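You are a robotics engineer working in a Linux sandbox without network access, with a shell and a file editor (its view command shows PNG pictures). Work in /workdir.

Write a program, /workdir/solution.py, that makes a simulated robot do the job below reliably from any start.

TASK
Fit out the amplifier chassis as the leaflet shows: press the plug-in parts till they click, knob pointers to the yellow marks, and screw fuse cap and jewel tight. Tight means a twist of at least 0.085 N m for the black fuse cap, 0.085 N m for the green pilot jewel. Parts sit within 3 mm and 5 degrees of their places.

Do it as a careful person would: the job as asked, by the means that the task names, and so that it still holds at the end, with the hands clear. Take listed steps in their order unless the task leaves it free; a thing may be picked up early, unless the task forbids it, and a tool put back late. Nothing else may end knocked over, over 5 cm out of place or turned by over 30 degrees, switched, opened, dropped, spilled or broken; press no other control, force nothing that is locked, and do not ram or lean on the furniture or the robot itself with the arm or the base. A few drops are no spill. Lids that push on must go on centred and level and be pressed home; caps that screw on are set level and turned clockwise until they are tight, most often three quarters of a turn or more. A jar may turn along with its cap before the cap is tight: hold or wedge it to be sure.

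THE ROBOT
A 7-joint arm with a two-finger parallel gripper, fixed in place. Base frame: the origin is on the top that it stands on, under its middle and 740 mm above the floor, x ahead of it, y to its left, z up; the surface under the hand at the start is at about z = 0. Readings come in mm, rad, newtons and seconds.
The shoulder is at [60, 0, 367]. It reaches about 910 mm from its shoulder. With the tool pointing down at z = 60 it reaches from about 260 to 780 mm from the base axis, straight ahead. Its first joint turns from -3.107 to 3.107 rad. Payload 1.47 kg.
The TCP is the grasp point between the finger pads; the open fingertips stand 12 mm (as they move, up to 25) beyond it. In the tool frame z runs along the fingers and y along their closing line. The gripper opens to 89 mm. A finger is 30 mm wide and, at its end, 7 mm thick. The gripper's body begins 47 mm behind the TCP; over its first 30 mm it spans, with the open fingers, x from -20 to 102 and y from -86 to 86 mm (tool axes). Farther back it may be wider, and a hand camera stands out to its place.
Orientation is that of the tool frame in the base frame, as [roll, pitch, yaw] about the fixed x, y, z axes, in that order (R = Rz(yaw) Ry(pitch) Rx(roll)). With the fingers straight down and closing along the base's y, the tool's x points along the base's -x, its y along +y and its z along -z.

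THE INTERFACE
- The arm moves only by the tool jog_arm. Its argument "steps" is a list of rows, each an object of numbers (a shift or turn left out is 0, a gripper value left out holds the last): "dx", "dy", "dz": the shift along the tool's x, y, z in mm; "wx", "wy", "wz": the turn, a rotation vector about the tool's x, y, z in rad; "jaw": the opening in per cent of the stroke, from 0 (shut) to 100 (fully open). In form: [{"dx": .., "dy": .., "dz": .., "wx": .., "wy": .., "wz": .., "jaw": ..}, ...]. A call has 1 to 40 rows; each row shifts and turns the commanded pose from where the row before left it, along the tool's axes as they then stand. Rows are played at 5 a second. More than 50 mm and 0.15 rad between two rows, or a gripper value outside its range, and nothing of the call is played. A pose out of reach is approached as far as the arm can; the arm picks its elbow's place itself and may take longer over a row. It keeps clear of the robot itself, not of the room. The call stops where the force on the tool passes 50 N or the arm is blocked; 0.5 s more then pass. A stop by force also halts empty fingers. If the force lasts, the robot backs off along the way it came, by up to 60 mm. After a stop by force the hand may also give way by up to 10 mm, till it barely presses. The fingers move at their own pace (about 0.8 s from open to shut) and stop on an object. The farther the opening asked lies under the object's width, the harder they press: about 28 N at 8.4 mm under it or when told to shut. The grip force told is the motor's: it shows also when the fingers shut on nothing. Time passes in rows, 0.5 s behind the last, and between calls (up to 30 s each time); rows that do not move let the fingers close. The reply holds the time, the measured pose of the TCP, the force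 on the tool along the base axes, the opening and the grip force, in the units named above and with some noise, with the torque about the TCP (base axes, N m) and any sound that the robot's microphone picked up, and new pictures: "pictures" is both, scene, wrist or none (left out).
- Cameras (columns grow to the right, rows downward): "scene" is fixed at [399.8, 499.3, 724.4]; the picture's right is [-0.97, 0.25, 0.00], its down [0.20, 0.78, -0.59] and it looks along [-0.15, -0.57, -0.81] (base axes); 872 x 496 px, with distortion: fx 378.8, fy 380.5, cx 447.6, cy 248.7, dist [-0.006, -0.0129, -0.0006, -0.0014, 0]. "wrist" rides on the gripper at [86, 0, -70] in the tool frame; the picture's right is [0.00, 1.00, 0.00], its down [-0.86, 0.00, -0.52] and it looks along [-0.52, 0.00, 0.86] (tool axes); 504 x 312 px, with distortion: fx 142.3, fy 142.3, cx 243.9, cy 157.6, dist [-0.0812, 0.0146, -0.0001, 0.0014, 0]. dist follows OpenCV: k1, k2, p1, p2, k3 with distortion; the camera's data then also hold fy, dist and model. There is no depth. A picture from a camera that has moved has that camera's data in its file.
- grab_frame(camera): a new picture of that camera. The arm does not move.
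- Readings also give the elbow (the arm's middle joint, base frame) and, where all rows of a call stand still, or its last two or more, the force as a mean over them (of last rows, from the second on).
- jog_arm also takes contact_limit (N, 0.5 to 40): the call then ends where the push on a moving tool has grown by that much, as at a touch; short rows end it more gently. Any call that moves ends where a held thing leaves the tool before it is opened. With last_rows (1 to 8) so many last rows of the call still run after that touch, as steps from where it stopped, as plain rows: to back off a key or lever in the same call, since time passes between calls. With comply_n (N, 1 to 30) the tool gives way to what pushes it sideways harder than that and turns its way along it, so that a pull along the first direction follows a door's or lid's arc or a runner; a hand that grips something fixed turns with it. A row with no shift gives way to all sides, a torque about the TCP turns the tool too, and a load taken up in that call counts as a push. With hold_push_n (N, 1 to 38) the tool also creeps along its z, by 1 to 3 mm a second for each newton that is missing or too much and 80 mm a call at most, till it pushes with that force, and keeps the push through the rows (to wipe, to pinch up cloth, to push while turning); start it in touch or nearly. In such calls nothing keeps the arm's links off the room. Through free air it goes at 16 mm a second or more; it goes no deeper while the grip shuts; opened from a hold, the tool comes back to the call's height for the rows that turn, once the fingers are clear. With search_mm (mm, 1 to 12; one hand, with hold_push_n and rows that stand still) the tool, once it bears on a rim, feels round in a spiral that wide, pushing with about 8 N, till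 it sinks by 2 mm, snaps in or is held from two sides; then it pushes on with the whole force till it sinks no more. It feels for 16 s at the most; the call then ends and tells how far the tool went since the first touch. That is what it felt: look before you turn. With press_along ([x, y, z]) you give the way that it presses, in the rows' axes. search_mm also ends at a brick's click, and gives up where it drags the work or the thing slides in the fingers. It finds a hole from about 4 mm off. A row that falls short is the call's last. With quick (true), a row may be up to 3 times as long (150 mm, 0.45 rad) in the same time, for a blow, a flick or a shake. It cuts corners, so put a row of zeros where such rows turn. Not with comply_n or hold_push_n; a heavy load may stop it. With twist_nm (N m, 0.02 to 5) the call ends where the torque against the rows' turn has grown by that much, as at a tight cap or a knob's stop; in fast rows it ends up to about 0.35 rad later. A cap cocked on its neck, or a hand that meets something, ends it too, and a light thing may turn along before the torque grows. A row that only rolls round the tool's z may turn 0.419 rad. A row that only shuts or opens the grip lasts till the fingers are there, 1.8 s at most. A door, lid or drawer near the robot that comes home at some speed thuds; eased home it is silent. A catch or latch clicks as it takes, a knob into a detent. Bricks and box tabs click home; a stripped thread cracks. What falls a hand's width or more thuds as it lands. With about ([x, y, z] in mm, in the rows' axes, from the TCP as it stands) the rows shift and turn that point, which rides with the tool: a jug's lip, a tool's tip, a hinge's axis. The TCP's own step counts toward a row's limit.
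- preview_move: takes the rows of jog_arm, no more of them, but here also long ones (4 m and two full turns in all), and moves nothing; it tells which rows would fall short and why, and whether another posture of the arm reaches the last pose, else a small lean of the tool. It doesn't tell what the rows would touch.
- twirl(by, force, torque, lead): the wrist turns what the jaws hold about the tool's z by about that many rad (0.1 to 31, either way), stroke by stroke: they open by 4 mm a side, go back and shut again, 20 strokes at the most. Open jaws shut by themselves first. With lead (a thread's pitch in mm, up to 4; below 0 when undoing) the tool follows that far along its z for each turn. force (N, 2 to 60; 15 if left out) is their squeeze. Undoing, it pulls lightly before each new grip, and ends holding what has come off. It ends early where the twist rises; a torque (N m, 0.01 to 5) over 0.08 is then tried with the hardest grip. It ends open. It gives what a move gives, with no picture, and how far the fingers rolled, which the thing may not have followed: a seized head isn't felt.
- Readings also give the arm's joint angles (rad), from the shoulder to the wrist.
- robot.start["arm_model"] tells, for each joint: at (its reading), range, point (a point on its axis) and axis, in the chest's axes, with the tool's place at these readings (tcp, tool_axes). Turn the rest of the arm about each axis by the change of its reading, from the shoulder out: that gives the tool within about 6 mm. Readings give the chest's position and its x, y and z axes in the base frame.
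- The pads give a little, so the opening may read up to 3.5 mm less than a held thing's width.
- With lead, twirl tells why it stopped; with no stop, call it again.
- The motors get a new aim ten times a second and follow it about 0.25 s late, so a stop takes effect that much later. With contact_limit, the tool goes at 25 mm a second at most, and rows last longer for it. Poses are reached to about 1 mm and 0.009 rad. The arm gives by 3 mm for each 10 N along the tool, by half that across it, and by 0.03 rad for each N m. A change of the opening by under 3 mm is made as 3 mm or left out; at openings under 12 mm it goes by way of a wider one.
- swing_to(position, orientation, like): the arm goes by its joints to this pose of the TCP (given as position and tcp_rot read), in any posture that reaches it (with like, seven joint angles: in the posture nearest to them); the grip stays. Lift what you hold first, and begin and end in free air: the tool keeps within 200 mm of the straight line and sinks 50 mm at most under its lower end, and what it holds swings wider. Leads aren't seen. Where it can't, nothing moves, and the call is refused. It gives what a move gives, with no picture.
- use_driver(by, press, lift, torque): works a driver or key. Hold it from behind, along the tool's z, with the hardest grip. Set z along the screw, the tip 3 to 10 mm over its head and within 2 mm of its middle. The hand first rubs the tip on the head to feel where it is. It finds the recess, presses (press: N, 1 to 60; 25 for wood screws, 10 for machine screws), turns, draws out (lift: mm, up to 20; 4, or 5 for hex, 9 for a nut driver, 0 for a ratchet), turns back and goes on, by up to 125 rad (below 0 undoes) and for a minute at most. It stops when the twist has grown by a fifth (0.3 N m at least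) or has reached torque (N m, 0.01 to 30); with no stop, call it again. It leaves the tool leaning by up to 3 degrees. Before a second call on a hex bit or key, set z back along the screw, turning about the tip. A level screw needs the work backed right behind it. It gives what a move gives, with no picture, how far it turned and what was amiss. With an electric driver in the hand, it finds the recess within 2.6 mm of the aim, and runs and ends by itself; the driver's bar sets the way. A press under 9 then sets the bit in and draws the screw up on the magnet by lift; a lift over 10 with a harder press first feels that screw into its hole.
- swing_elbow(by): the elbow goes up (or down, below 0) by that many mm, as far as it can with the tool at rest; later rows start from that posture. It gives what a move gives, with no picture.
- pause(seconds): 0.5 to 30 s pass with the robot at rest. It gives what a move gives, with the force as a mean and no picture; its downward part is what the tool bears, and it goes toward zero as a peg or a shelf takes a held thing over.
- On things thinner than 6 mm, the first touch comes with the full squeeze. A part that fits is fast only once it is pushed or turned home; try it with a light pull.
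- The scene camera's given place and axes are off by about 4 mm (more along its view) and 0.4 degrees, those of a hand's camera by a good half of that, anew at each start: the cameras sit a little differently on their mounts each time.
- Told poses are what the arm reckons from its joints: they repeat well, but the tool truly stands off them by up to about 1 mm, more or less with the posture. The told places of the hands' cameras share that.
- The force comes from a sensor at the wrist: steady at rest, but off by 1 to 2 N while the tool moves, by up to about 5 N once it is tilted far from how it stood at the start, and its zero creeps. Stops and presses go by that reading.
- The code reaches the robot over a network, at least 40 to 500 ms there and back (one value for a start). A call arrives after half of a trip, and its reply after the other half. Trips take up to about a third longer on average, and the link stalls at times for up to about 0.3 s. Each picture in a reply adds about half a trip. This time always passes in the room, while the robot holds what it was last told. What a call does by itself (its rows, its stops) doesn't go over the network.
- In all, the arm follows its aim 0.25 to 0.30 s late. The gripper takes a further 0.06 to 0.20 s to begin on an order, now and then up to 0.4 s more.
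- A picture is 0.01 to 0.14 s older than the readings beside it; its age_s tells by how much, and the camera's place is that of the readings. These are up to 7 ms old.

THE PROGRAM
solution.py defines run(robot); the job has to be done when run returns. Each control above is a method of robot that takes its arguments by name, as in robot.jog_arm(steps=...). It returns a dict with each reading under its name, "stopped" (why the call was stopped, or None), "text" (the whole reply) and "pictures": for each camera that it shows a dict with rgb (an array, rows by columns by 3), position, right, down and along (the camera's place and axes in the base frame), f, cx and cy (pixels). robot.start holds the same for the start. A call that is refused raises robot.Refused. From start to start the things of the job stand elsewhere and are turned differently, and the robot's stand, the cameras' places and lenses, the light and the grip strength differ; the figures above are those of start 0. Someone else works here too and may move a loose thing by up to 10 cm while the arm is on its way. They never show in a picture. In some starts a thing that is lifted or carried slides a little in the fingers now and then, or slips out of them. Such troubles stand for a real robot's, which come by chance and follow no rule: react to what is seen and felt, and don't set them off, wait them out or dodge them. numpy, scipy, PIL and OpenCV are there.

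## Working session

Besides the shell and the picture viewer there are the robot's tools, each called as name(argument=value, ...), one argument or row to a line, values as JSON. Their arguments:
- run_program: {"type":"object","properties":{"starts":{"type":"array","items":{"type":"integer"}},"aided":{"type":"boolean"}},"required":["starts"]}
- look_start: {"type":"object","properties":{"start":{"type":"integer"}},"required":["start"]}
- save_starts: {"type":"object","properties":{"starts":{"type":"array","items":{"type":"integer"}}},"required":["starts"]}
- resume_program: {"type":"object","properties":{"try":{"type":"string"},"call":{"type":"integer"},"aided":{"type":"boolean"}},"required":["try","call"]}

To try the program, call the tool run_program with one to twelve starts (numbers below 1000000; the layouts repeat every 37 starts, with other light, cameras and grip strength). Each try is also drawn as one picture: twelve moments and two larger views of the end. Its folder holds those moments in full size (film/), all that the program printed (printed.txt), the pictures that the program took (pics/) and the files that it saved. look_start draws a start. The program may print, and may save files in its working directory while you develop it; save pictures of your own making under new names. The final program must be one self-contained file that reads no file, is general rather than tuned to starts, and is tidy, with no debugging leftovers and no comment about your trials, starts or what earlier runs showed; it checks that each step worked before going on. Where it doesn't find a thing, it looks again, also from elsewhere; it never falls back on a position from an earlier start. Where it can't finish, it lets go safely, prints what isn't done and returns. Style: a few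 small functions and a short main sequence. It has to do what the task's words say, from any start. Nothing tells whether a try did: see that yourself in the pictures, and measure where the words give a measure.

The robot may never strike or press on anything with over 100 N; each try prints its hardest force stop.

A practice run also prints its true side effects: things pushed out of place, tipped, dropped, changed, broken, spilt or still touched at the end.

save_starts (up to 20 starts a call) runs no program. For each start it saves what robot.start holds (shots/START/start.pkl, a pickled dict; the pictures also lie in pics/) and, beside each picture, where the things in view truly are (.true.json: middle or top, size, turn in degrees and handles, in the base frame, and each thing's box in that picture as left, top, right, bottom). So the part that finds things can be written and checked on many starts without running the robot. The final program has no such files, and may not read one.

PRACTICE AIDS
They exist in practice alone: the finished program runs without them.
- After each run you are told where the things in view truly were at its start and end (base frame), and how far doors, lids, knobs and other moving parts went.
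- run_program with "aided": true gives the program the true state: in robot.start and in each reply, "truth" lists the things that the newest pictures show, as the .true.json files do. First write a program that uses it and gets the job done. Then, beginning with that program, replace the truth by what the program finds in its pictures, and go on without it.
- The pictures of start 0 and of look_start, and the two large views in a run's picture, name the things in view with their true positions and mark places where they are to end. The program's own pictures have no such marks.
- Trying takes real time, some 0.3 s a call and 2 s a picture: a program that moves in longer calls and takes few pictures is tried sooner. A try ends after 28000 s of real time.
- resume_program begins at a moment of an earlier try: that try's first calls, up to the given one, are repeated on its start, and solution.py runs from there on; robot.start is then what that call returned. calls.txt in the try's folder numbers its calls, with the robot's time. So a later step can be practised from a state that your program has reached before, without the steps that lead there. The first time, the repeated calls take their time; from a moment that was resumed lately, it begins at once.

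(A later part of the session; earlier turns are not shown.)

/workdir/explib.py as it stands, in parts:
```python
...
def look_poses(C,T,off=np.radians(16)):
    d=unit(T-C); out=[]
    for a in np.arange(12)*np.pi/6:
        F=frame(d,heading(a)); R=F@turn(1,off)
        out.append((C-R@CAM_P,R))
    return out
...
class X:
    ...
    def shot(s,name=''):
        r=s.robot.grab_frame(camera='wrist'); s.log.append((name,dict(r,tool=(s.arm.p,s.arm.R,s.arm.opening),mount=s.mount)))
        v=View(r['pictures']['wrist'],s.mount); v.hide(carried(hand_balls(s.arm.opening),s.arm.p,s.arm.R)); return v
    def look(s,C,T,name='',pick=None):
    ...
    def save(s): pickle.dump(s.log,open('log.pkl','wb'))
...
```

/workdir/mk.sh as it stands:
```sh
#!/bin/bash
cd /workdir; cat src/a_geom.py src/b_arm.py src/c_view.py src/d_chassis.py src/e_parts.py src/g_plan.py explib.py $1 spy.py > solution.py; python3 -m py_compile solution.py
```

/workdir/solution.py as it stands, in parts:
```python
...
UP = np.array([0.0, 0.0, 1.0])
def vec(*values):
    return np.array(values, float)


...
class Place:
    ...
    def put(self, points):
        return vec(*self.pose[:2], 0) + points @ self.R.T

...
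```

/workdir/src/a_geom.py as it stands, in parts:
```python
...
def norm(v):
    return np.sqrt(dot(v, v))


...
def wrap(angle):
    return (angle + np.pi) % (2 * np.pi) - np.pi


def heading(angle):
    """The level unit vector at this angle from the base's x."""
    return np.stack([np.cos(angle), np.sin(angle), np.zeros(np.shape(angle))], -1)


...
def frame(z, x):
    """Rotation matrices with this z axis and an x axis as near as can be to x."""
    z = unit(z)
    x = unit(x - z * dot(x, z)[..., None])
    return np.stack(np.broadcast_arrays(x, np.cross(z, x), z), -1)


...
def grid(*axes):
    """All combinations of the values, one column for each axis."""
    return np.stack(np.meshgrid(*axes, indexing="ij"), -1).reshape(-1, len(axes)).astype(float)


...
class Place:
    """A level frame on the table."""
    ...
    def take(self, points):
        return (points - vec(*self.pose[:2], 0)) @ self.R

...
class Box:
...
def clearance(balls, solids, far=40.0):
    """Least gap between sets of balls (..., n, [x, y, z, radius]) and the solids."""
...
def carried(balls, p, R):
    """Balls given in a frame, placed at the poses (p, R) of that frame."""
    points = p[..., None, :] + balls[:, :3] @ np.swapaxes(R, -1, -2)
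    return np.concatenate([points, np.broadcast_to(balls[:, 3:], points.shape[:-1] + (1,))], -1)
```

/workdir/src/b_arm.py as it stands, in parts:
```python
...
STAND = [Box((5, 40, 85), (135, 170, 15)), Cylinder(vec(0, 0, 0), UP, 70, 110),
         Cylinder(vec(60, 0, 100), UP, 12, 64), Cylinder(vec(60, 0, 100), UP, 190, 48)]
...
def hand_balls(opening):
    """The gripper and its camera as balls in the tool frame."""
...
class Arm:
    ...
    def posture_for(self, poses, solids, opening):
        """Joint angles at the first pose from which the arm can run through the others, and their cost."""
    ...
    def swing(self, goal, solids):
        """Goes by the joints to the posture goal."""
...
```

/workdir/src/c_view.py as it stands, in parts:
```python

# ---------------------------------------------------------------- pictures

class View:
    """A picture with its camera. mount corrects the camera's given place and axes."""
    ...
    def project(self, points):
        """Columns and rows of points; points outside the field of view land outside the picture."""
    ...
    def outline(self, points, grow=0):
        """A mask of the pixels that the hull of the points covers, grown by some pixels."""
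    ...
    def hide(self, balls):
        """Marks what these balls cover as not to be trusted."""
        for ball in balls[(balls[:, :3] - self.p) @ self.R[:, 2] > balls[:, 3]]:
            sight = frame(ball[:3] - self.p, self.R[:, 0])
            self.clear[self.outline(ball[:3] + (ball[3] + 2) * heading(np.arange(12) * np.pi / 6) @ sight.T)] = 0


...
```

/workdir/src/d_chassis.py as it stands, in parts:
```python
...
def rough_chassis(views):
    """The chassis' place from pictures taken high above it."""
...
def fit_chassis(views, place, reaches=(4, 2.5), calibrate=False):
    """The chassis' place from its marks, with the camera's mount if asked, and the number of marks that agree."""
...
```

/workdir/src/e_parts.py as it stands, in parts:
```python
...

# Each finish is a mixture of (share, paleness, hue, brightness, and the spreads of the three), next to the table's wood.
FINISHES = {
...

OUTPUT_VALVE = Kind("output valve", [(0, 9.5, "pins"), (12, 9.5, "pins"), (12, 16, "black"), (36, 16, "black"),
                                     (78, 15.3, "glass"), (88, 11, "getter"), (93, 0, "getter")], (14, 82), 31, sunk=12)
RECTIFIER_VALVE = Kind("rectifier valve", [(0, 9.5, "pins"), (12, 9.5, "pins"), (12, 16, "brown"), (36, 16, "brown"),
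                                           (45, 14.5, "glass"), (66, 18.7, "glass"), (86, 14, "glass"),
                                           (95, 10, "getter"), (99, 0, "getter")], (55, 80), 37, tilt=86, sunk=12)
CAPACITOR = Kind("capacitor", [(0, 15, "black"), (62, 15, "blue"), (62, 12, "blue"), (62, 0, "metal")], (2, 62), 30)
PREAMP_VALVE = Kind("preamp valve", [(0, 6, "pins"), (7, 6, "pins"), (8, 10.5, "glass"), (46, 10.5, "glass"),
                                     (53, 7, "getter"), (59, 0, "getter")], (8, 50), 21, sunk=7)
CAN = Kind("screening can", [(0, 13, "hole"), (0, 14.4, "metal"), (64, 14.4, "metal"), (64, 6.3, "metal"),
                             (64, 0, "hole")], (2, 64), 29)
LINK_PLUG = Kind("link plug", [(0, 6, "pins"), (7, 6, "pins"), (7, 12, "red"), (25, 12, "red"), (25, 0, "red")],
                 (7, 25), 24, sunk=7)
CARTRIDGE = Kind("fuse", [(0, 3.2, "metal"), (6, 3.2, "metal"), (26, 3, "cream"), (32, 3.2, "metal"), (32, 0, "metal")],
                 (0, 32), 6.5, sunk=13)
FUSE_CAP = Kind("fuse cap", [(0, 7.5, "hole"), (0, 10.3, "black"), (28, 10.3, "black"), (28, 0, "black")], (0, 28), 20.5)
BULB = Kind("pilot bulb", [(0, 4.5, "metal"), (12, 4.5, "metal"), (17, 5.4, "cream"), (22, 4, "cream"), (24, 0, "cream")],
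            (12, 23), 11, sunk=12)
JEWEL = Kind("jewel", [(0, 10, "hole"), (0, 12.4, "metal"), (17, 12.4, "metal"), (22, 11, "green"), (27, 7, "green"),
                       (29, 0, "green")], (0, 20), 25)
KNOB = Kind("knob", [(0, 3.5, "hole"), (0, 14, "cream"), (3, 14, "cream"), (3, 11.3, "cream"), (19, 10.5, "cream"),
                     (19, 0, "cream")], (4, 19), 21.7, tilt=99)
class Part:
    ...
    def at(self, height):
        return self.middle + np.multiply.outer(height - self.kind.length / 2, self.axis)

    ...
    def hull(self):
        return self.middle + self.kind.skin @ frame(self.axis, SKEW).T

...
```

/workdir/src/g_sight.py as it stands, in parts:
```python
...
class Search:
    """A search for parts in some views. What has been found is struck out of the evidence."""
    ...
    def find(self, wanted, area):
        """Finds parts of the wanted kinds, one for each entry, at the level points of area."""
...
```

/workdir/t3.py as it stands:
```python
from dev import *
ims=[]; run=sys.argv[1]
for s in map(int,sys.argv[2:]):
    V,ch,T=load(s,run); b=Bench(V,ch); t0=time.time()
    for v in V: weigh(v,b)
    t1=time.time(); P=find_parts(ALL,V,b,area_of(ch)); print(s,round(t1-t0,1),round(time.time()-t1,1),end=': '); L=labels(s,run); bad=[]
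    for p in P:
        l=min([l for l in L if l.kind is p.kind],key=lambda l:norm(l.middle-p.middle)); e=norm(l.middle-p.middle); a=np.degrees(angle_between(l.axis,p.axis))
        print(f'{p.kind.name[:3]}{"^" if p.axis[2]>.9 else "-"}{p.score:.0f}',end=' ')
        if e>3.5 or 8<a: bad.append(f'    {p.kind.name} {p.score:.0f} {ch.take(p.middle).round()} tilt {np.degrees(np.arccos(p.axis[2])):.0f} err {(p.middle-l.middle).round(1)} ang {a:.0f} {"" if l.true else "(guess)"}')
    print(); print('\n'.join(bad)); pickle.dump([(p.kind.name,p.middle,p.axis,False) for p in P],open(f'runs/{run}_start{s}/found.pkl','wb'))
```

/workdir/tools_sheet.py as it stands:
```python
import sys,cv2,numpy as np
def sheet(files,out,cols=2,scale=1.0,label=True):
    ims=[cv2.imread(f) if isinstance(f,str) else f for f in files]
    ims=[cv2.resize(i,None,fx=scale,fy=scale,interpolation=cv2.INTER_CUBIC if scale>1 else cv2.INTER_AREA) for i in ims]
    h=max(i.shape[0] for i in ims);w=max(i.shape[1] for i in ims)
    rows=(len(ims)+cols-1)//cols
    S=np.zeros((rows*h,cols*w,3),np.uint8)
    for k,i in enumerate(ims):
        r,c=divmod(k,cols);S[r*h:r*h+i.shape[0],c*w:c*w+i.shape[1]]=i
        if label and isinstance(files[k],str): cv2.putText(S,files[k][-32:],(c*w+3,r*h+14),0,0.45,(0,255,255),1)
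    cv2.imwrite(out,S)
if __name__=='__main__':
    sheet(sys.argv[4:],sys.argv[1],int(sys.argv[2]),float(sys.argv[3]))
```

```bash
cd /workdir; python3 - <<'E'
import re
s=open('src/e_parts.py').read()
a=s.index('# Each finish is a mixture'); b=s.index('OUTPUT_VALVE = Kind')
new='''# Each finish is a mixture of rows: share; paleness, hue, brightness and texture next to the table's wood; their spreads.
FINISHES = {
    "glass": [(0.5, 0.06, -0.06, -0.41, 0.9, 0.06, 0.023, 0.26, 0.35), (0.5, 0.24, -0.02, -0.35, 0.9, 0.09, 0.022, 0.22, 0.35)],
    "getter": [(0.7, 0.11, -0.05, -0.4, 1.15, 0.09, 0.033, 0.22, 0.33), (0.3, 0.37, -0.02, 0, 1.3, 0.08, 0.02, 0.29, 0.33)],
    "pins": [(1, 0.21, 0.01, -0.25, 1, 0.11, 0.032, 0.26, 0.4)],
    "black": [(0.5, 0.07, -0.03, -0.84, 1.2, 0.11, 0.044, 0.28, 0.35), (0.5, 0.37, 0.01, -0.64, 0.75, 0.05, 0.02, 0.17, 0.45)],
    "hole": [(0.6, 0.37, -0.01, -0.21, 1.2, 0.08, 0.02, 0.37, 0.4), (0.4, 0.13, -0.02, -1.16, 1.5, 0.18, 0.054, 0.44, 0.45)],
    "metal": [(1, 0.38, -0.01, 0.39, 0.7, 0.11, 0.02, 0.23, 0.5)],
    "cream": [(0.6, 0.16, -0.06, 0.09, 0.8, 0.07, 0.02, 0.21, 0.35), (0.4, 0.33, -0.08, 0.59, 0.55, 0.04, 0.02, 0.08, 0.5)],
    "brown": [(1, -0.09, 0.16, -0.52, 0.85, 0.14, 0.058, 0.19, 0.4)],
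    "red": [(1, -0.28, 0.48, -0.5, 1.1, 0.17, 0.18, 0.27, 0.5)],
    "blue": [(1, 0.72, 0.05, -0.5, 1.2, 0.22, 0.047, 0.3, 0.45)],
    "green": [(1, 0.28, -0.85, 0.06, 1.3, 0.13, 0.33, 0.2, 0.4)],
}
EDGE, EDGE_WIDTH = len(FINISHES), 4.0
WOOD = [(0.33, 0.02, 0, 0.05, -0.55, 0.05, 0.018, 0.07, 0.2), (0.26, 0.06, -0.08, 0.35, -0.65, 0.04, 0.018, 0.07, 0.2),
        (0.15, 0.05, -0.07, 0.24, 0.27, 0.05, 0.018, 0.11, 0.47), (0.13, -0.07, -0.04, -0.48, 0.51, 0.06, 0.033, 0.28, 0.51),
        (0.12, 0.05, 0.02, -0.14, 0.16, 0.06, 0.018, 0.12, 0.37), (0.01, 0.2, 0.02, 0.22, -0.4, 0.07, 0.018, 0.13, 0.3)]
PAINT = [(0.55, 0.45, -0.04, -0.6, 0.37, 0.07, 0.031, 0.29, 0.54), (0.45, 0.6, -0.1, -0.2, -0.29, 0.04, 0.019, 0.15, 0.46)]

'''
open('src/e_parts.py','w').write(s[:a]+new+s[b:])
s=open('t3.py').read()
s=s.replace("find_parts(ALL,V,b,area_of(ch))","Search(V,b).find(ALL,area_of(ch))")
open('t3.py','w').write(s)
E
cat > dev.py <<'E'
import pickle,sys,json,time,glob,os
for f in sorted(glob.glob('/workdir/src/[a-z]_*.py')): exec(compile(open(f).read(),f,'exec'))
from tools_sheet import sheet as tile
np.set_printoptions(precision=2,suppress=True,linewidth=170)
def truth_of(log):
    th={}
    for n,r in log:
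        for t in r.get('truth',[]): th[(t['name'],tuple(t['centre']))]=t
    return list(th.values())
CAM_P=vec(86,0,-70); CAM_R=np.array([[0,1,0],[-.857,0,-.515],[-.515,0,.857]]).T
def wview(pic,opening=88.9,mount=np.zeros(6)):
    v=View(pic,mount); R=v.told_R@CAM_R.T; p=v.told_p-R@CAM_P
    v.hide(carried(hand_balls(opening),p,R)); v.clear[int(v.project(p+R@vec(31,0,-48))[1]):]=0
    for s in STAND: v.clear[v.outline(s.hull(),2)]=0
    return v
def crop(v,c,half=30,res=.25,label=None):
    c=np.asarray(c,float); F=frame(c-v.p,np.cross(UP,c-v.p)); g=np.arange(-half,half,res)
    P=c+g[None,:,None]*-F[:,0]+g[:,None,None]*-F[:,1]
    uv=v.project(P).astype(np.float32)
    im=cv2.remap(v.rgb,uv,None,cv2.INTER_CUBIC).clip(0,255).astype(np.uint8)[...,::-1].copy()
    cv2.putText(im,label or f'{norm(c-v.p):.0f} el{np.degrees(np.arcsin(-F[2,2])):.0f}',(2,12),0,.45,(0,255,255)); return im
def ortho(v,c,half=50,res=.4):
    g=np.arange(-half,half,res); P=np.asarray(c,float)+g[None,:,None]*vec(1,0,0)-g[:,None,None]*vec(0,1,0)
    im=cv2.remap(v.rgb,v.project(P).astype(np.float32),None,cv2.INTER_CUBIC).clip(0,255).astype(np.uint8)[...,::-1].copy()
    n=len(g)//2; cv2.drawMarker(im,(n,n),(0,255,255),0,8); return im
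def load(s,run='022'):
    log=pickle.load(open(f'runs/{run}_start{s}/log.pkl','rb'))
    V=[wview(r['pictures']['wrist'],r['tool'][2],mount=log[-1][1]['mount']) for n,r in log if n!='start']
    T=truth_of(log); c=[t for t in T if 'chassis' in t['name']][0]
    ch=fit_chassis(V[:5],Place(*c['centre'][:2],np.radians(c['yaw'])),(9,4,2.5))[0]
    return V,ch,T
GOOD=[0,1,2,4,5,6,7,8,9,10]
ALL=[OUTPUT_VALVE]*2+[RECTIFIER_VALVE]+[CAPACITOR]*2+[PREAMP_VALVE]*3+[CAN]*3+[LINK_PLUG,CARTRIDGE,FUSE_CAP,BULB,JEWEL]+[KNOB]*4
def tkind(t):
    for k in ALL[::-1]:
        if t['name'].endswith(k.name): return k
def draw(v,parts,scale=1):
    im=cv2.resize(v.rgb[...,::-1],None,fx=scale,fy=scale,interpolation=cv2.INTER_CUBIC)
    for p in parts:
        if norm(p.middle-v.p)>450: continue
        px=(v.project(p.hull())+.5)*scale-.5; cv2.polylines(im,[cv2.convexHull(np.int32(px*16))],True,(0,255,0),1,cv2.LINE_AA,4)
        t=np.int32((v.project(p.at(p.kind.length))+.5)*scale); cv2.circle(im,tuple(t.tolist()),2,(255,0,255),-1); cv2.putText(im,p.kind.name[:3],(int(t[0])+8,int(t[1])),0,.4,(0,255,255))
    return im
def area_of(ch): return ch.put(grid(np.arange(-620,620,5),np.arange(-280,300,5),[0]))
def labels(s,run='022'):
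    out=[]
    for n,m,a,t in pickle.load(open(f'runs/{run}_start{s}/labels.pkl','rb')):
        out.append(Part([k for k in ALL if k.name==n][0],m,a)); out[-1].true=t
    return out
E
ls runs/022_start0; export OMP_NUM_THREADS=1 OPENBLAS_NUM_THREADS=1; (python3 t3.py 022 0 1 2 4 5 > /tmp/o1 2>&1 & python3 t3.py 022 6 7 8 9 10 > /tmp/o2 2>&1; wait); cat /tmp/o1 /tmp/o2
```

```text
calls.txt
film
film.png
found.pkl
labels.pkl
log.pkl
pics
printed.txt
solution.py
spy.pkl
0 3.5 14.0: rec-7769 scr-5780 cap^5719 cap^5207 scr-5129 scr-4876 out-4400 pre-3188 kno-3124 kno^3026 fus-2811 kno^2734 kno-2668 pre^2245 lin^1705 pre^1696 out^1244 jew^1196 fus-594 pil-446 
    output valve 4400 [278. 146.  34.] tilt 90 err [ 18.5  20.4 -19. ] ang 90 
    fuse cap 2811 [431.  12.  10.] tilt 90 err [-0.4 -0.2  1.9] ang 177 (guess)
    knob 2668 [-305.  -92.   17.] tilt 65 err [ 2.  -0.8  4.7] ang 164 
    fuse 594 [  9. -90.  55.] tilt 90 err [137.2 205.6  34.2] ang 90 
    pilot bulb 446 [-46. -90.  57.] tilt 90 err [216.9 284.9  39.4] ang 90 (guess)
1 3.2 15.1: rec-6894 cap^5670 out-5525 cap^4765 out-4033 kno^3225 kno^3079 kno^2968 kno^2803 fus-2684 scr-2484 pre^2014 pre^1961 scr^1880 lin^1671 jew^1038 pre-1026 fus-535 scr-492 pil-395 
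    output valve 5525 [-365.  167.   16.] tilt 90 err [ 61.8 608.8 -37. ] ang 90 
    output valve 4033 [277. 142.  34.] tilt 90 err [ -1.2  26.6 -19. ] ang 90 
    fuse cap 2684 [388.  98.  28.] tilt 90 err [0.  1.4 1.8] ang 175 (guess)
    screening can 2484 [-314.  107.   50.] tilt 180 err [-0.2 -1.5  0. ] ang 180 
    preamp valve 1026 [  67. -130.   10.] tilt 90 err [-196.2 -310.5  -30.5] ang 90 
    fuse 535 [  9. -89.  55.] tilt 90 err [-30.8 250.7  34.2] ang 90 
    screening can 492 [ 149. -106.   82.] tilt 90 err [-241.  -394.3   32.5] ang 90 
    pilot bulb 395 [-47. -91.  57.] tilt 90 err [-26.9 363.7  39.4] ang 90 (guess)
2 3.6 16.3: rec-7202 scr-5124 cap^5105 cap^4832 out-4349 out-4183 scr-4149 pre-3614 scr-3272 kno^3209 kno^3169 kno^2996 kno^2834 fus-2585 pre^1933 lin^1860 jew^1251 fus-621 pil-472 pre-304 
    output valve 4349 [-209.   67.   18.] tilt 90 err [293.8 359.6 -35. ] ang 90 
    output valve 4183 [284. 112.  34.] tilt 90 err [ 16.3  20.8 -19. ] ang 90 
    fuse cap 2585 [392. 111.  28.] tilt 90 err [1.9 2.2 6. ] ang 170 (guess)
    fuse 621 [  8. -90.  55.] tilt 90 err [159.7 187.4  34.2] ang 90 
    pilot bulb 472 [-48. -91.  57.] tilt 90 err [240.3 266.6  39.4] ang 90 (guess)
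    preamp valve 304 [  64. -111.   11.] tilt 90 err [-302.7  -80.5    0.2] ang 93 
4 3.5 14.7: out-7059 cap^5293 cap^5078 scr-4422 out^3676 kno^3449 kno^3103 pre-3060 kno^2963 kno-2494 pre-2488 rec^2230 pre^2044 scr-1838 lin^1752 fus-1748 scr-1637 jew^1032 fus-482 pil-344 
    preamp valve 3060 [-213.   58.   14.] tilt 90 err [-4.7  6.3  2.5] ang 179 
    knob 2494 [-297. -167.   13.] tilt 99 err [-2.6  0.9  0.8] ang 16 
    screening can 1838 [-253.  113.   50.] tilt 180 err [-0.1  0.6  0. ] ang 180 
    screening can 1637 [-310.  113.   50.] tilt 180 err [-0.3  0.4  0. ] ang 180 
    fuse 482 [-44. -91.  55.] tilt 90 err [-18.8 297.5  34.2] ang 90 
    pilot bulb 344 [ 14. -91.  57.] tilt 90 err [-18.4 296.4  39.4] ang 90 (guess)
5 3.6 15.4: out-6391 rec-6391 cap^5818 cap^5679 scr-5649 scr-4629 kno^3358 out^3237 kno^2953 pre-2879 kno^2813 fus-2738 pre-2641 scr-2297 kno-2228 lin^1861 pre^1788 jew^960 fus-424 pil-340 
    screening can 5649 [-228.  135.   32.] tilt 90 err [ 1.5 -1.4  0.4] ang 179 
    screening can 4629 [-430.  180.   14.] tilt 90 err [ 1.4 -1.9  0.4] ang 179 
    fuse cap 2738 [464.  10.  10.] tilt 90 err [0.3 0.8 2.2] ang 174 (guess)
    preamp valve 2641 [-211.   78.   14.] tilt 90 err [-0.2 -0.9  3.1] ang 9 
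    screening can 2297 [-310.  113.   50.] tilt 180 err [ 0.6 -1.7  0. ] ang 180 
    fuse 424 [ 10. -91.  55.] tilt 90 err [-18.8 241.8  34.2] ang 90 
    pilot bulb 340 [-47. -90.  57.] tilt 90 err [-17.1 357.1  39.4] ang 90 (guess)
6 3.3 15.5: rec-6827 cap^5632 cap^4944 out-4325 scr-4318 kno^3606 kno^3318 kno^3231 pre-3193 kno^3110 fus-2800 scr-2428 pre^2114 scr-1966 pre^1944 out^1566 lin^1533 jew^1090 fus-555 pil-446 
    output valve 4325 [287.  56.  34.] tilt 90 err [ -1.3  22.2 -19. ] ang 90 
    screening can 2428 [-254.   84.   50.] tilt 180 err [0.3 0.9 0. ] ang 180 
    screening can 1966 [-311.   86.   50.] tilt 180 err [0.3 1.1 0. ] ang 180 
    fuse 555 [ 11. -89.  55.] tilt 90 err [ 25.3 234.2  34.2] ang 90 
    pilot bulb 446 [-45. -90.  57.] tilt 90 err [ 20.9 346.2  39.4] ang 90 (guess)
7 3.3 14.6: rec-6963 out-6014 scr-5366 cap^5325 cap^4123 pre-3309 kno^3253 out^3208 kno^3182 kno-2685 kno^3033 fus-2504 scr-2260 pre^2044 pre^1963 scr-1846 lin^1824 jew^1007 fus-491 pil-358 
    preamp valve 3309 [-445.   59.   10.] tilt 90 err [ 0.6 -0.5 -0.5] ang 9 
    knob 2685 [-298. -136.   14.] tilt 90 err [-0.2  0.   1.2] ang 13 (guess)
    fuse cap 2504 [432.   1.  10.] tilt 90 err [-0.4 -0.3  1.4] ang 175 (guess)
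    screening can 2260 [-253.  113.   50.] tilt 180 err [1.7 0.3 0. ] ang 180 
    screening can 1846 [-310.  113.   50.] tilt 180 err [ 1.7 -0.1  0. ] ang 180 
    fuse 491 [-44. -91.  55.] tilt 90 err [-17.6 297.2  34.2] ang 90 
    pilot bulb 358 [ 13. -90.  57.] tilt 90 err [-18.2 296.8  39.4] ang 90 (guess)
8 3.4 13.7: rec-7352 cap^5940 cap^5432 out-3879 kno^3643 pre-3506 kno^3077 kno^3102 fus-2724 scr-2707 kno-2440 pre^2127 pre^1981 scr^1953 lin^1753 out^1387 jew^1201 scr-947 fus-496 pil-370 
    output valve 3879 [268. 115.  34.] tilt 90 err [ -0.5  24.  -19. ] ang 90 
    fuse cap 2724 [408.  58.  10.] tilt 90 err [ 0.2 -0.4  0. ] ang 178 (guess)
    screening can 2707 [-268.   68.   50.] tilt 180 err [-0.2 -1.   0. ] ang 180 
    screening can 947 [236. 111.  50.] tilt 180 err [  -1.8 -507.     0. ] ang 180 
    fuse 496 [-44. -91.  55.] tilt 90 err [  7.  295.5  34.2] ang 90 
    pilot bulb 370 [  8. -91.  57.] tilt 90 err [  3.3 301.7  39.4] ang 90 (guess)
9 3.8 13.8: rec-6913 cap^5922 cap^5374 scr-5201 scr-5144 scr-4562 pre-3721 out-3576 kno^3304 kno^3076 pre-3062 kno^2954 kno^2758 fus-2576 pre^1863 lin^1814 jew-1280 out^1195 pil-553 fus-506 
    screening can 4562 [-207.   66.   14.] tilt 90 err [2.4 1.8 0.4] ang 177 
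    output valve 3576 [283. 111.  34.] tilt 90 err [ -1.9  27.2 -19. ] ang 90 
    preamp valve 3062 [-201.  130.   10.] tilt 90 err [ 1.2  1.8 -0.5] ang 9 
    fuse cap 2576 [329.   5.  28.] tilt 90 err [ 0.2  0.6 -0. ] ang 177 (guess)
    jewel 1280 [-452.  308.   14.] tilt 82 err [381.8 818.3 -18.2] ang 82 (guess)
    pilot bulb 553 [-431.  301.    5.] tilt 90 err [374.5 740.2 -12.6] ang 90 (guess)
    fuse 506 [223.  59.  16.] tilt 90 err [131.7  30.5  -5.2] ang 90 
10 3.9 16.4: rec-6802 cap^5648 cap^5412 scr-5239 scr-4242 out-3718 kno^3377 pre-3366 kno^3064 fus-2783 kno^2777 kno-2590 scr-2427 pre^1840 pre^1750 lin^1698 out^1171 jew^1126 fus-427 pil-311 
    output valve 3718 [264. 159.  34.] tilt 90 err [ -1.   28.3 -19. ] ang 90 
    screening can 2427 [-324.  111.   50.] tilt 180 err [ 1.7 -0.8  0. ] ang 180 
    preamp valve 1840 [-263.   52.   48.] tilt 0 err [ 1.7 -0.   6.5] ang 0 
    fuse 427 [213.  66.  18.] tilt 90 err [95.7 30.2 -3. ] ang 90 
    pilot bulb 311 [-46. -91.  57.] tilt 90 err [-39.5 359.9  39.4] ang 90 (guess)
```

```bash
cd /workdir; which gcc cc g++ clang tcc rustc go 2>/dev/null; python3 -m pip list 2>/dev/null | head -30; nproc; lscpu | grep -E 'Model name|Flags' | cut -c1-900; free -m; df -h /workdir /tmp | cat; du -sh runs shots
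python3 - <<'E'
import pickle,numpy as np,time
log=pickle.load(open('runs/022_start0/log.pkl','rb'))
for t in log[8][1]['truth']: print(t)
a=np.random.rand(40000,144).astype('f');b=np.random.rand(144,16).astype('f')
t=time.time()
for i in range(20): a@b
print(40000*144*16*20*2/(time.time()-t)/1e9,'GF')
E
```

```text
2
               total        used        free      shared  buff/cache   available
Mem:            3984         318        3394          13         494        3665
Swap:              0           0           0
Filesystem      Size  Used Avail Use% Mounted on
/dev/vda        252G  2.4G   79G   3% /
/dev/vda        252G  2.4G   79G   3% /
913M	runs
96M	shots
{'name': 'amplifier chassis', 'centre': [365.0, 27.0, 51.0], 'size': [380.0, 200.0, 102.0], 'yaw': -136.0, 'tilt': 0, 'foot_top_z': [0.0, 102.0]}
{'name': 'blue filter capacitor', 'centre': [212.0, -226.0, 49.0], 'size': [30.0, 30.0, 62.0], 'yaw': -74.0, 'tilt': 0, 'foot_top_z': [18.0, 80.0]}
{'name': 'blue filter capacitor', 'centre': [137.0, -250.0, 49.0], 'size': [30.0, 30.0, 62.0], 'yaw': 139.0, 'tilt': 0, 'foot_top_z': [18.0, 80.0]}
{'name': 'white cartridge fuse', 'centre': [158.0, -120.0, 21.0], 'size': [6.0, 6.0, 32.0], 'yaw': -135.0, 'tilt': 0, 'foot_top_z': [5.0, 37.0]}
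{'name': 'black-based output valve', 'centre': [289.0, -251.0, 53.0], 'size': [32.0, 32.0, 93.0], 'yaw': -135.0, 'tilt': 0, 'foot_top_z': [6.0, 99.0]}
{'name': 'black-based output valve', 'centre': [249.0, -291.0, 53.0], 'size': [32.0, 32.0, 93.0], 'yaw': -135.0, 'tilt': 0, 'foot_top_z': [6.0, 99.0]}
{'name': 'brown-based rectifier valve', 'centre': [113.0, -371.0, 18.0], 'size': [38.0, 38.0, 99.0], 'yaw': 167.0, 'tilt': 86, 'foot_top_z': [-11.0, 47.0]}
{'name': 'preamp valve', 'centre': [833.0, 123.0, 11.0], 'size': [21.0, 21.0, 59.0], 'yaw': -180.0, 'tilt': 90, 'foot_top_z': [-4.0, 25.0]}
{'name': 'screening can', 'centre': [786.0, 172.0, 14.0], 'size': [29.0, 29.0, 64.0], 'yaw': -55.0, 'tilt': 90, 'foot_top_z': [-6.0, 35.0]}
{'name': 'preamp valve', 'centre': [642.0, 192.0, 41.0], 'size': [21.0, 21.0, 59.0], 'yaw': -135.0, 'tilt': 0, 'foot_top_z': [11.0, 70.0]}
{'name': 'screening can', 'centre': [667.0, 164.0, 32.0], 'size': [29.0, 29.0, 64.0], 'yaw': 175.0, 'tilt': 90, 'foot_top_z': [13.0, 52.0]}
{'name': 'preamp valve', 'centre': [602.0, 152.0, 41.0], 'size': [21.0, 21.0, 59.0], 'yaw': -135.0, 'tilt': 0, 'foot_top_z': [11.0, 70.0]}
{'name': 'screening can', 'centre': [651.0, 89.0, 32.0], 'size': [29.0, 29.0, 64.0], 'yaw': -162.0, 'tilt': 91, 'foot_top_z': [14.0, 50.0]}
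{'name': 'cream pointer knob', 'centre': [639.0, 276.0, 28.0], 'size': [28.0, 28.0, 19.0], 'yaw': -100.0, 'tilt': 0, 'foot_top_z': [18.0, 37.0]}
{'name': 'cream pointer knob', 'centre': [543.0, 174.0, 28.0], 'size': [28.0, 28.0, 19.0], 'yaw': 95.0, 'tilt': 0, 'foot_top_z': [18.0, 37.0]}
{'name': 'cream pointer knob', 'centre': [556.0, 401.0, 10.0], 'size': [28.0, 28.0, 19.0], 'yaw': -133.0, 'tilt': 180, 'foot_top_z': [0.0, 19.0]}
84.90967646871465 GFbash: lscpu: command not found
```

```bash
cd /workdir; python3 - <<'E'
import pickle,numpy as np,time
log=pickle.load(open('runs/022_start0/log.pkl','rb'))
for n,r in log: print(n,len(r['truth']),' '.join(t['name'].split()[-1][:3] for t in r['truth']))
print([k for k in log[3][1]]); print([k for k in log[3][1]['pictures']['wrist']])
E
ls runs/022_start0/pics | head -8; ls shots/0 shots/0/pics; python3 -c "
import json;d=json.load(open('shots/0/pics/000_scene.true.json'));print(type(d),len(d)); print([ (t['name']) for t in (d if isinstance(d,list) else d['things'])]); print((d if isinstance(d,list) else d['things'])[6])"
```

```text
start 16 cha cap cap val val val val can val can val can kno kno kno kno
top 16 cha cap cap fus val val val val can val can val can kno kno kno
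chassis0 16 cha cap cap fus val val val val can val can val can kno kno kno
chassis1 16 cha cap cap fus val val val val can val can val can kno kno kno
chassis2 16 cha cap cap val val val val can val can val can kno kno kno kno
chassis3 16 cha cap cap fus val val val val can val can val can kno kno kno
side1_0 16 cha cap cap fus val val val val can val can val can kno kno kno
side1_1 16 cha cap cap fus val val val val can val can val can kno kno kno
side1_2 16 cha cap cap fus val val val val can val can val can kno kno kno
side1_3 16 cha cap cap fus val val val val can val can val can kno kno kno
side1_4 16 cha cap cap fus val val val val can val can val can kno kno kno
side1_5 16 cha cap cap fus val val val val can val can val can kno kno kno
side1_6 16 cha cap cap val val val val can val can val can kno kno kno kno
side1_7 16 cha cap cap fus val val val val can val can val can kno kno kno
side1_8 16 cha cap cap fus val val val val can val can val can kno kno kno
side1_9 16 cha cap cap fus val val val val can val can val can kno kno kno
side-1_0 16 cha cap cap val val val val can val can val can kno kno kno kno
side-1_1 16 cha cap cap fus val val val val can val can val can kno kno kno
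side-1_2 16 cha cap cap val val val val can val can val can kno kno kno kno
side-1_3 16 cha cap cap val val val val can val can val can kno kno kno kno
side-1_4 16 cha cap cap val val val val can val can val can kno kno kno kno
side-1_5 16 cha cap cap val val val val can val can val can kno kno kno kno
side-1_6 16 cha cap cap val val val val can val can val can kno kno kno kno
side-1_7 16 cha cap cap val val val val can val can val can kno kno kno kno
side-1_8 16 cha cap cap val val val val can val can val can kno kno kno kno
side-1_9 16 cha cap cap val val val val can val can val can kno kno kno kno
['stopped', 'text', 'taken', 'truth', 'pictures', 'tool', 'mount']
['position', 'right', 'down', 'along', 'f', 'cx', 'cy', 'fy', 'dist', 'model', 'age_s', 'rgb']
000_scene.json
000_scene.png
000_wrist.json
000_wrist.png
003_wrist.json
003_wrist.png
006_wrist.json
006_wrist.png
shots/0:
pics
start.pkl

shots/0/pics:
000_scene.json
000_scene.png
000_scene.true.json
000_wrist.json
000_wrist.png
000_wrist.true.json
<class 'dict'> 2
['amplifier chassis', 'blue filter capacitor', 'blue filter capacitor', 'black-based output valve', 'black-based output valve', 'brown-based rectifier valve', 'preamp valve', 'screening can', 'preamp valve', 'screening can', 'preamp valve', 'screening can', 'cream pointer knob', 'cream pointer knob', 'cream pointer knob', 'cream pointer knob']
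{'name': 'preamp valve', 'centre': [833.0, 123.0, 11.0], 'size': [21.0, 21.0, 59.0], 'yaw': -180.0, 'tilt': 90, 'foot_top_z': [-4.0, 25.0], 'box': [171, 347, 187, 376]}
```

```bash
cd /workdir; cat > mk.sh <<'E'
#!/bin/bash
cd /workdir; cat src/a_geom.py src/b_arm.py src/c_view.py src/d_chassis.py src/e_parts.py src/f_bench.py explib.py $1 > solution.py; python3 -m py_compile solution.py
E
cat > exp11.py <<'E'
def run(robot):
    x=X(robot); arm=x.arm; x.log.append(('start',robot.start)); t0=time.process_time()
    rng=np.random.default_rng(int(abs(robot.start['pictures']['wrist']['rgb'].sum()))%100000)
    V=[View(robot.start['pictures']['wrist'])]; V[0].hide(carried(hand_balls(arm.opening),arm.p,arm.R))
    x.solids=[Box((330,100,50),(200,500,55))]
    V.append(x.look(vec(330,80,430),vec(335,80,0),'top'))
    ch=rough_chassis(V); t=[t for t in robot.start['truth']+x.log[-1][1]['truth'] if 'chassis' in t['name']][0]
    true=Place(*t['centre'][:2],np.radians(t['yaw'])); e=ch.pose-true.pose; e[2]=np.degrees(wrap(e[2]))
    if np.abs(e).max()>12: ch=true
    W=ch.at; x.solids=[Box(W(0,0,55),(600,280,55),ch.R),Box(W(0,330,140),(260,160,140),ch.R)]; V=V[1:]
    for k,(a,b,d) in enumerate(((-110,0,(0,1,0)),(-70,0,(0,-1,0)),(40,0,(1,0,0)),(90,0,(0,1,0)))):
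        V.append(x.look(W(a,b,235),W(a*.9,b,50),f'chassis{k}',ch.R@vec(*d)))
    V=[v for v in V if v]; x.ch,n=fit_chassis(V,ch,(9,4,2.5),True); x.mount=V[0].mount; W=x.ch.at
    def look2(C,T,name):
        c=[]
        for p,R in look_poses(C,T,np.radians(rng.uniform(5,25))):
            if clearance(carried(hand_balls(arm.opening),p,R),x.solids)<5: continue
            q,cost=arm.posture_for([(p,R)],x.solids,arm.opening)
            if q is not None: c.append((cost,len(c),q))
        for cost,_,q in sorted(c)[:2]:
            try: arm.swing(q,x.solids)
            except Trouble as e: continue
            return x.shot(name)
    got=0
    for s in (1,-1):
        for k,(a,b) in enumerate(((130,140),(300,160),(460,140),(460,-90),(340,10),(230,-110))):
            offs=grid([0,-70,70,-140,140],[0,-70,70,-140,140],[0]); offs=offs[np.argsort(norm(offs),kind='stable')]
            for o in offs[:21]:
                if look2(W(s*a,b,rng.uniform(220,270))+o,W(s*(340+(a-340)*.85),20+(b-20)*.85,0),f'side{s}_{k}'): break
        T={(t['name'],tuple(t['centre'])):t for n_,r in x.log for t in r['truth']}.values()
        goals=[]
        for t in T:
            c=vec(*t['centre'])
            if 'chassis' in t['name'] or s*x.ch.take(c)[0]<0: continue
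            odd=t['tilt']>5; last=t['name'].split()[-1]
            goals+=[c]*((3 if last=='can' else 2) if odd else int(last in('can','knob','fuse') or rng.random()<.5))
        if s==1: goals+=[W(310,-70,25),W(360,-60,25),W(420,10,15),W(420,70,15),W(390,110,15),W(260,-20,25)]
        a0=rng.uniform(0,7)
        for k,c in enumerate(goals):
            for attempt in range(12):
                el=np.radians(rng.uniform(42,85)); d=rng.uniform(130,200)+5*attempt; az=a0+2.3*k+rng.normal()*.25*attempt
                if look2(c+d*(np.cos(el)*heading(az)+np.sin(el)*UP),c,f'close{s}_{k}'): got+=1; break
    print(e.round(),n,got,len(x.log),round(time.process_time()-t0))
    x.save()
E
./mk.sh exp11.py
```

```text
(no output)
```

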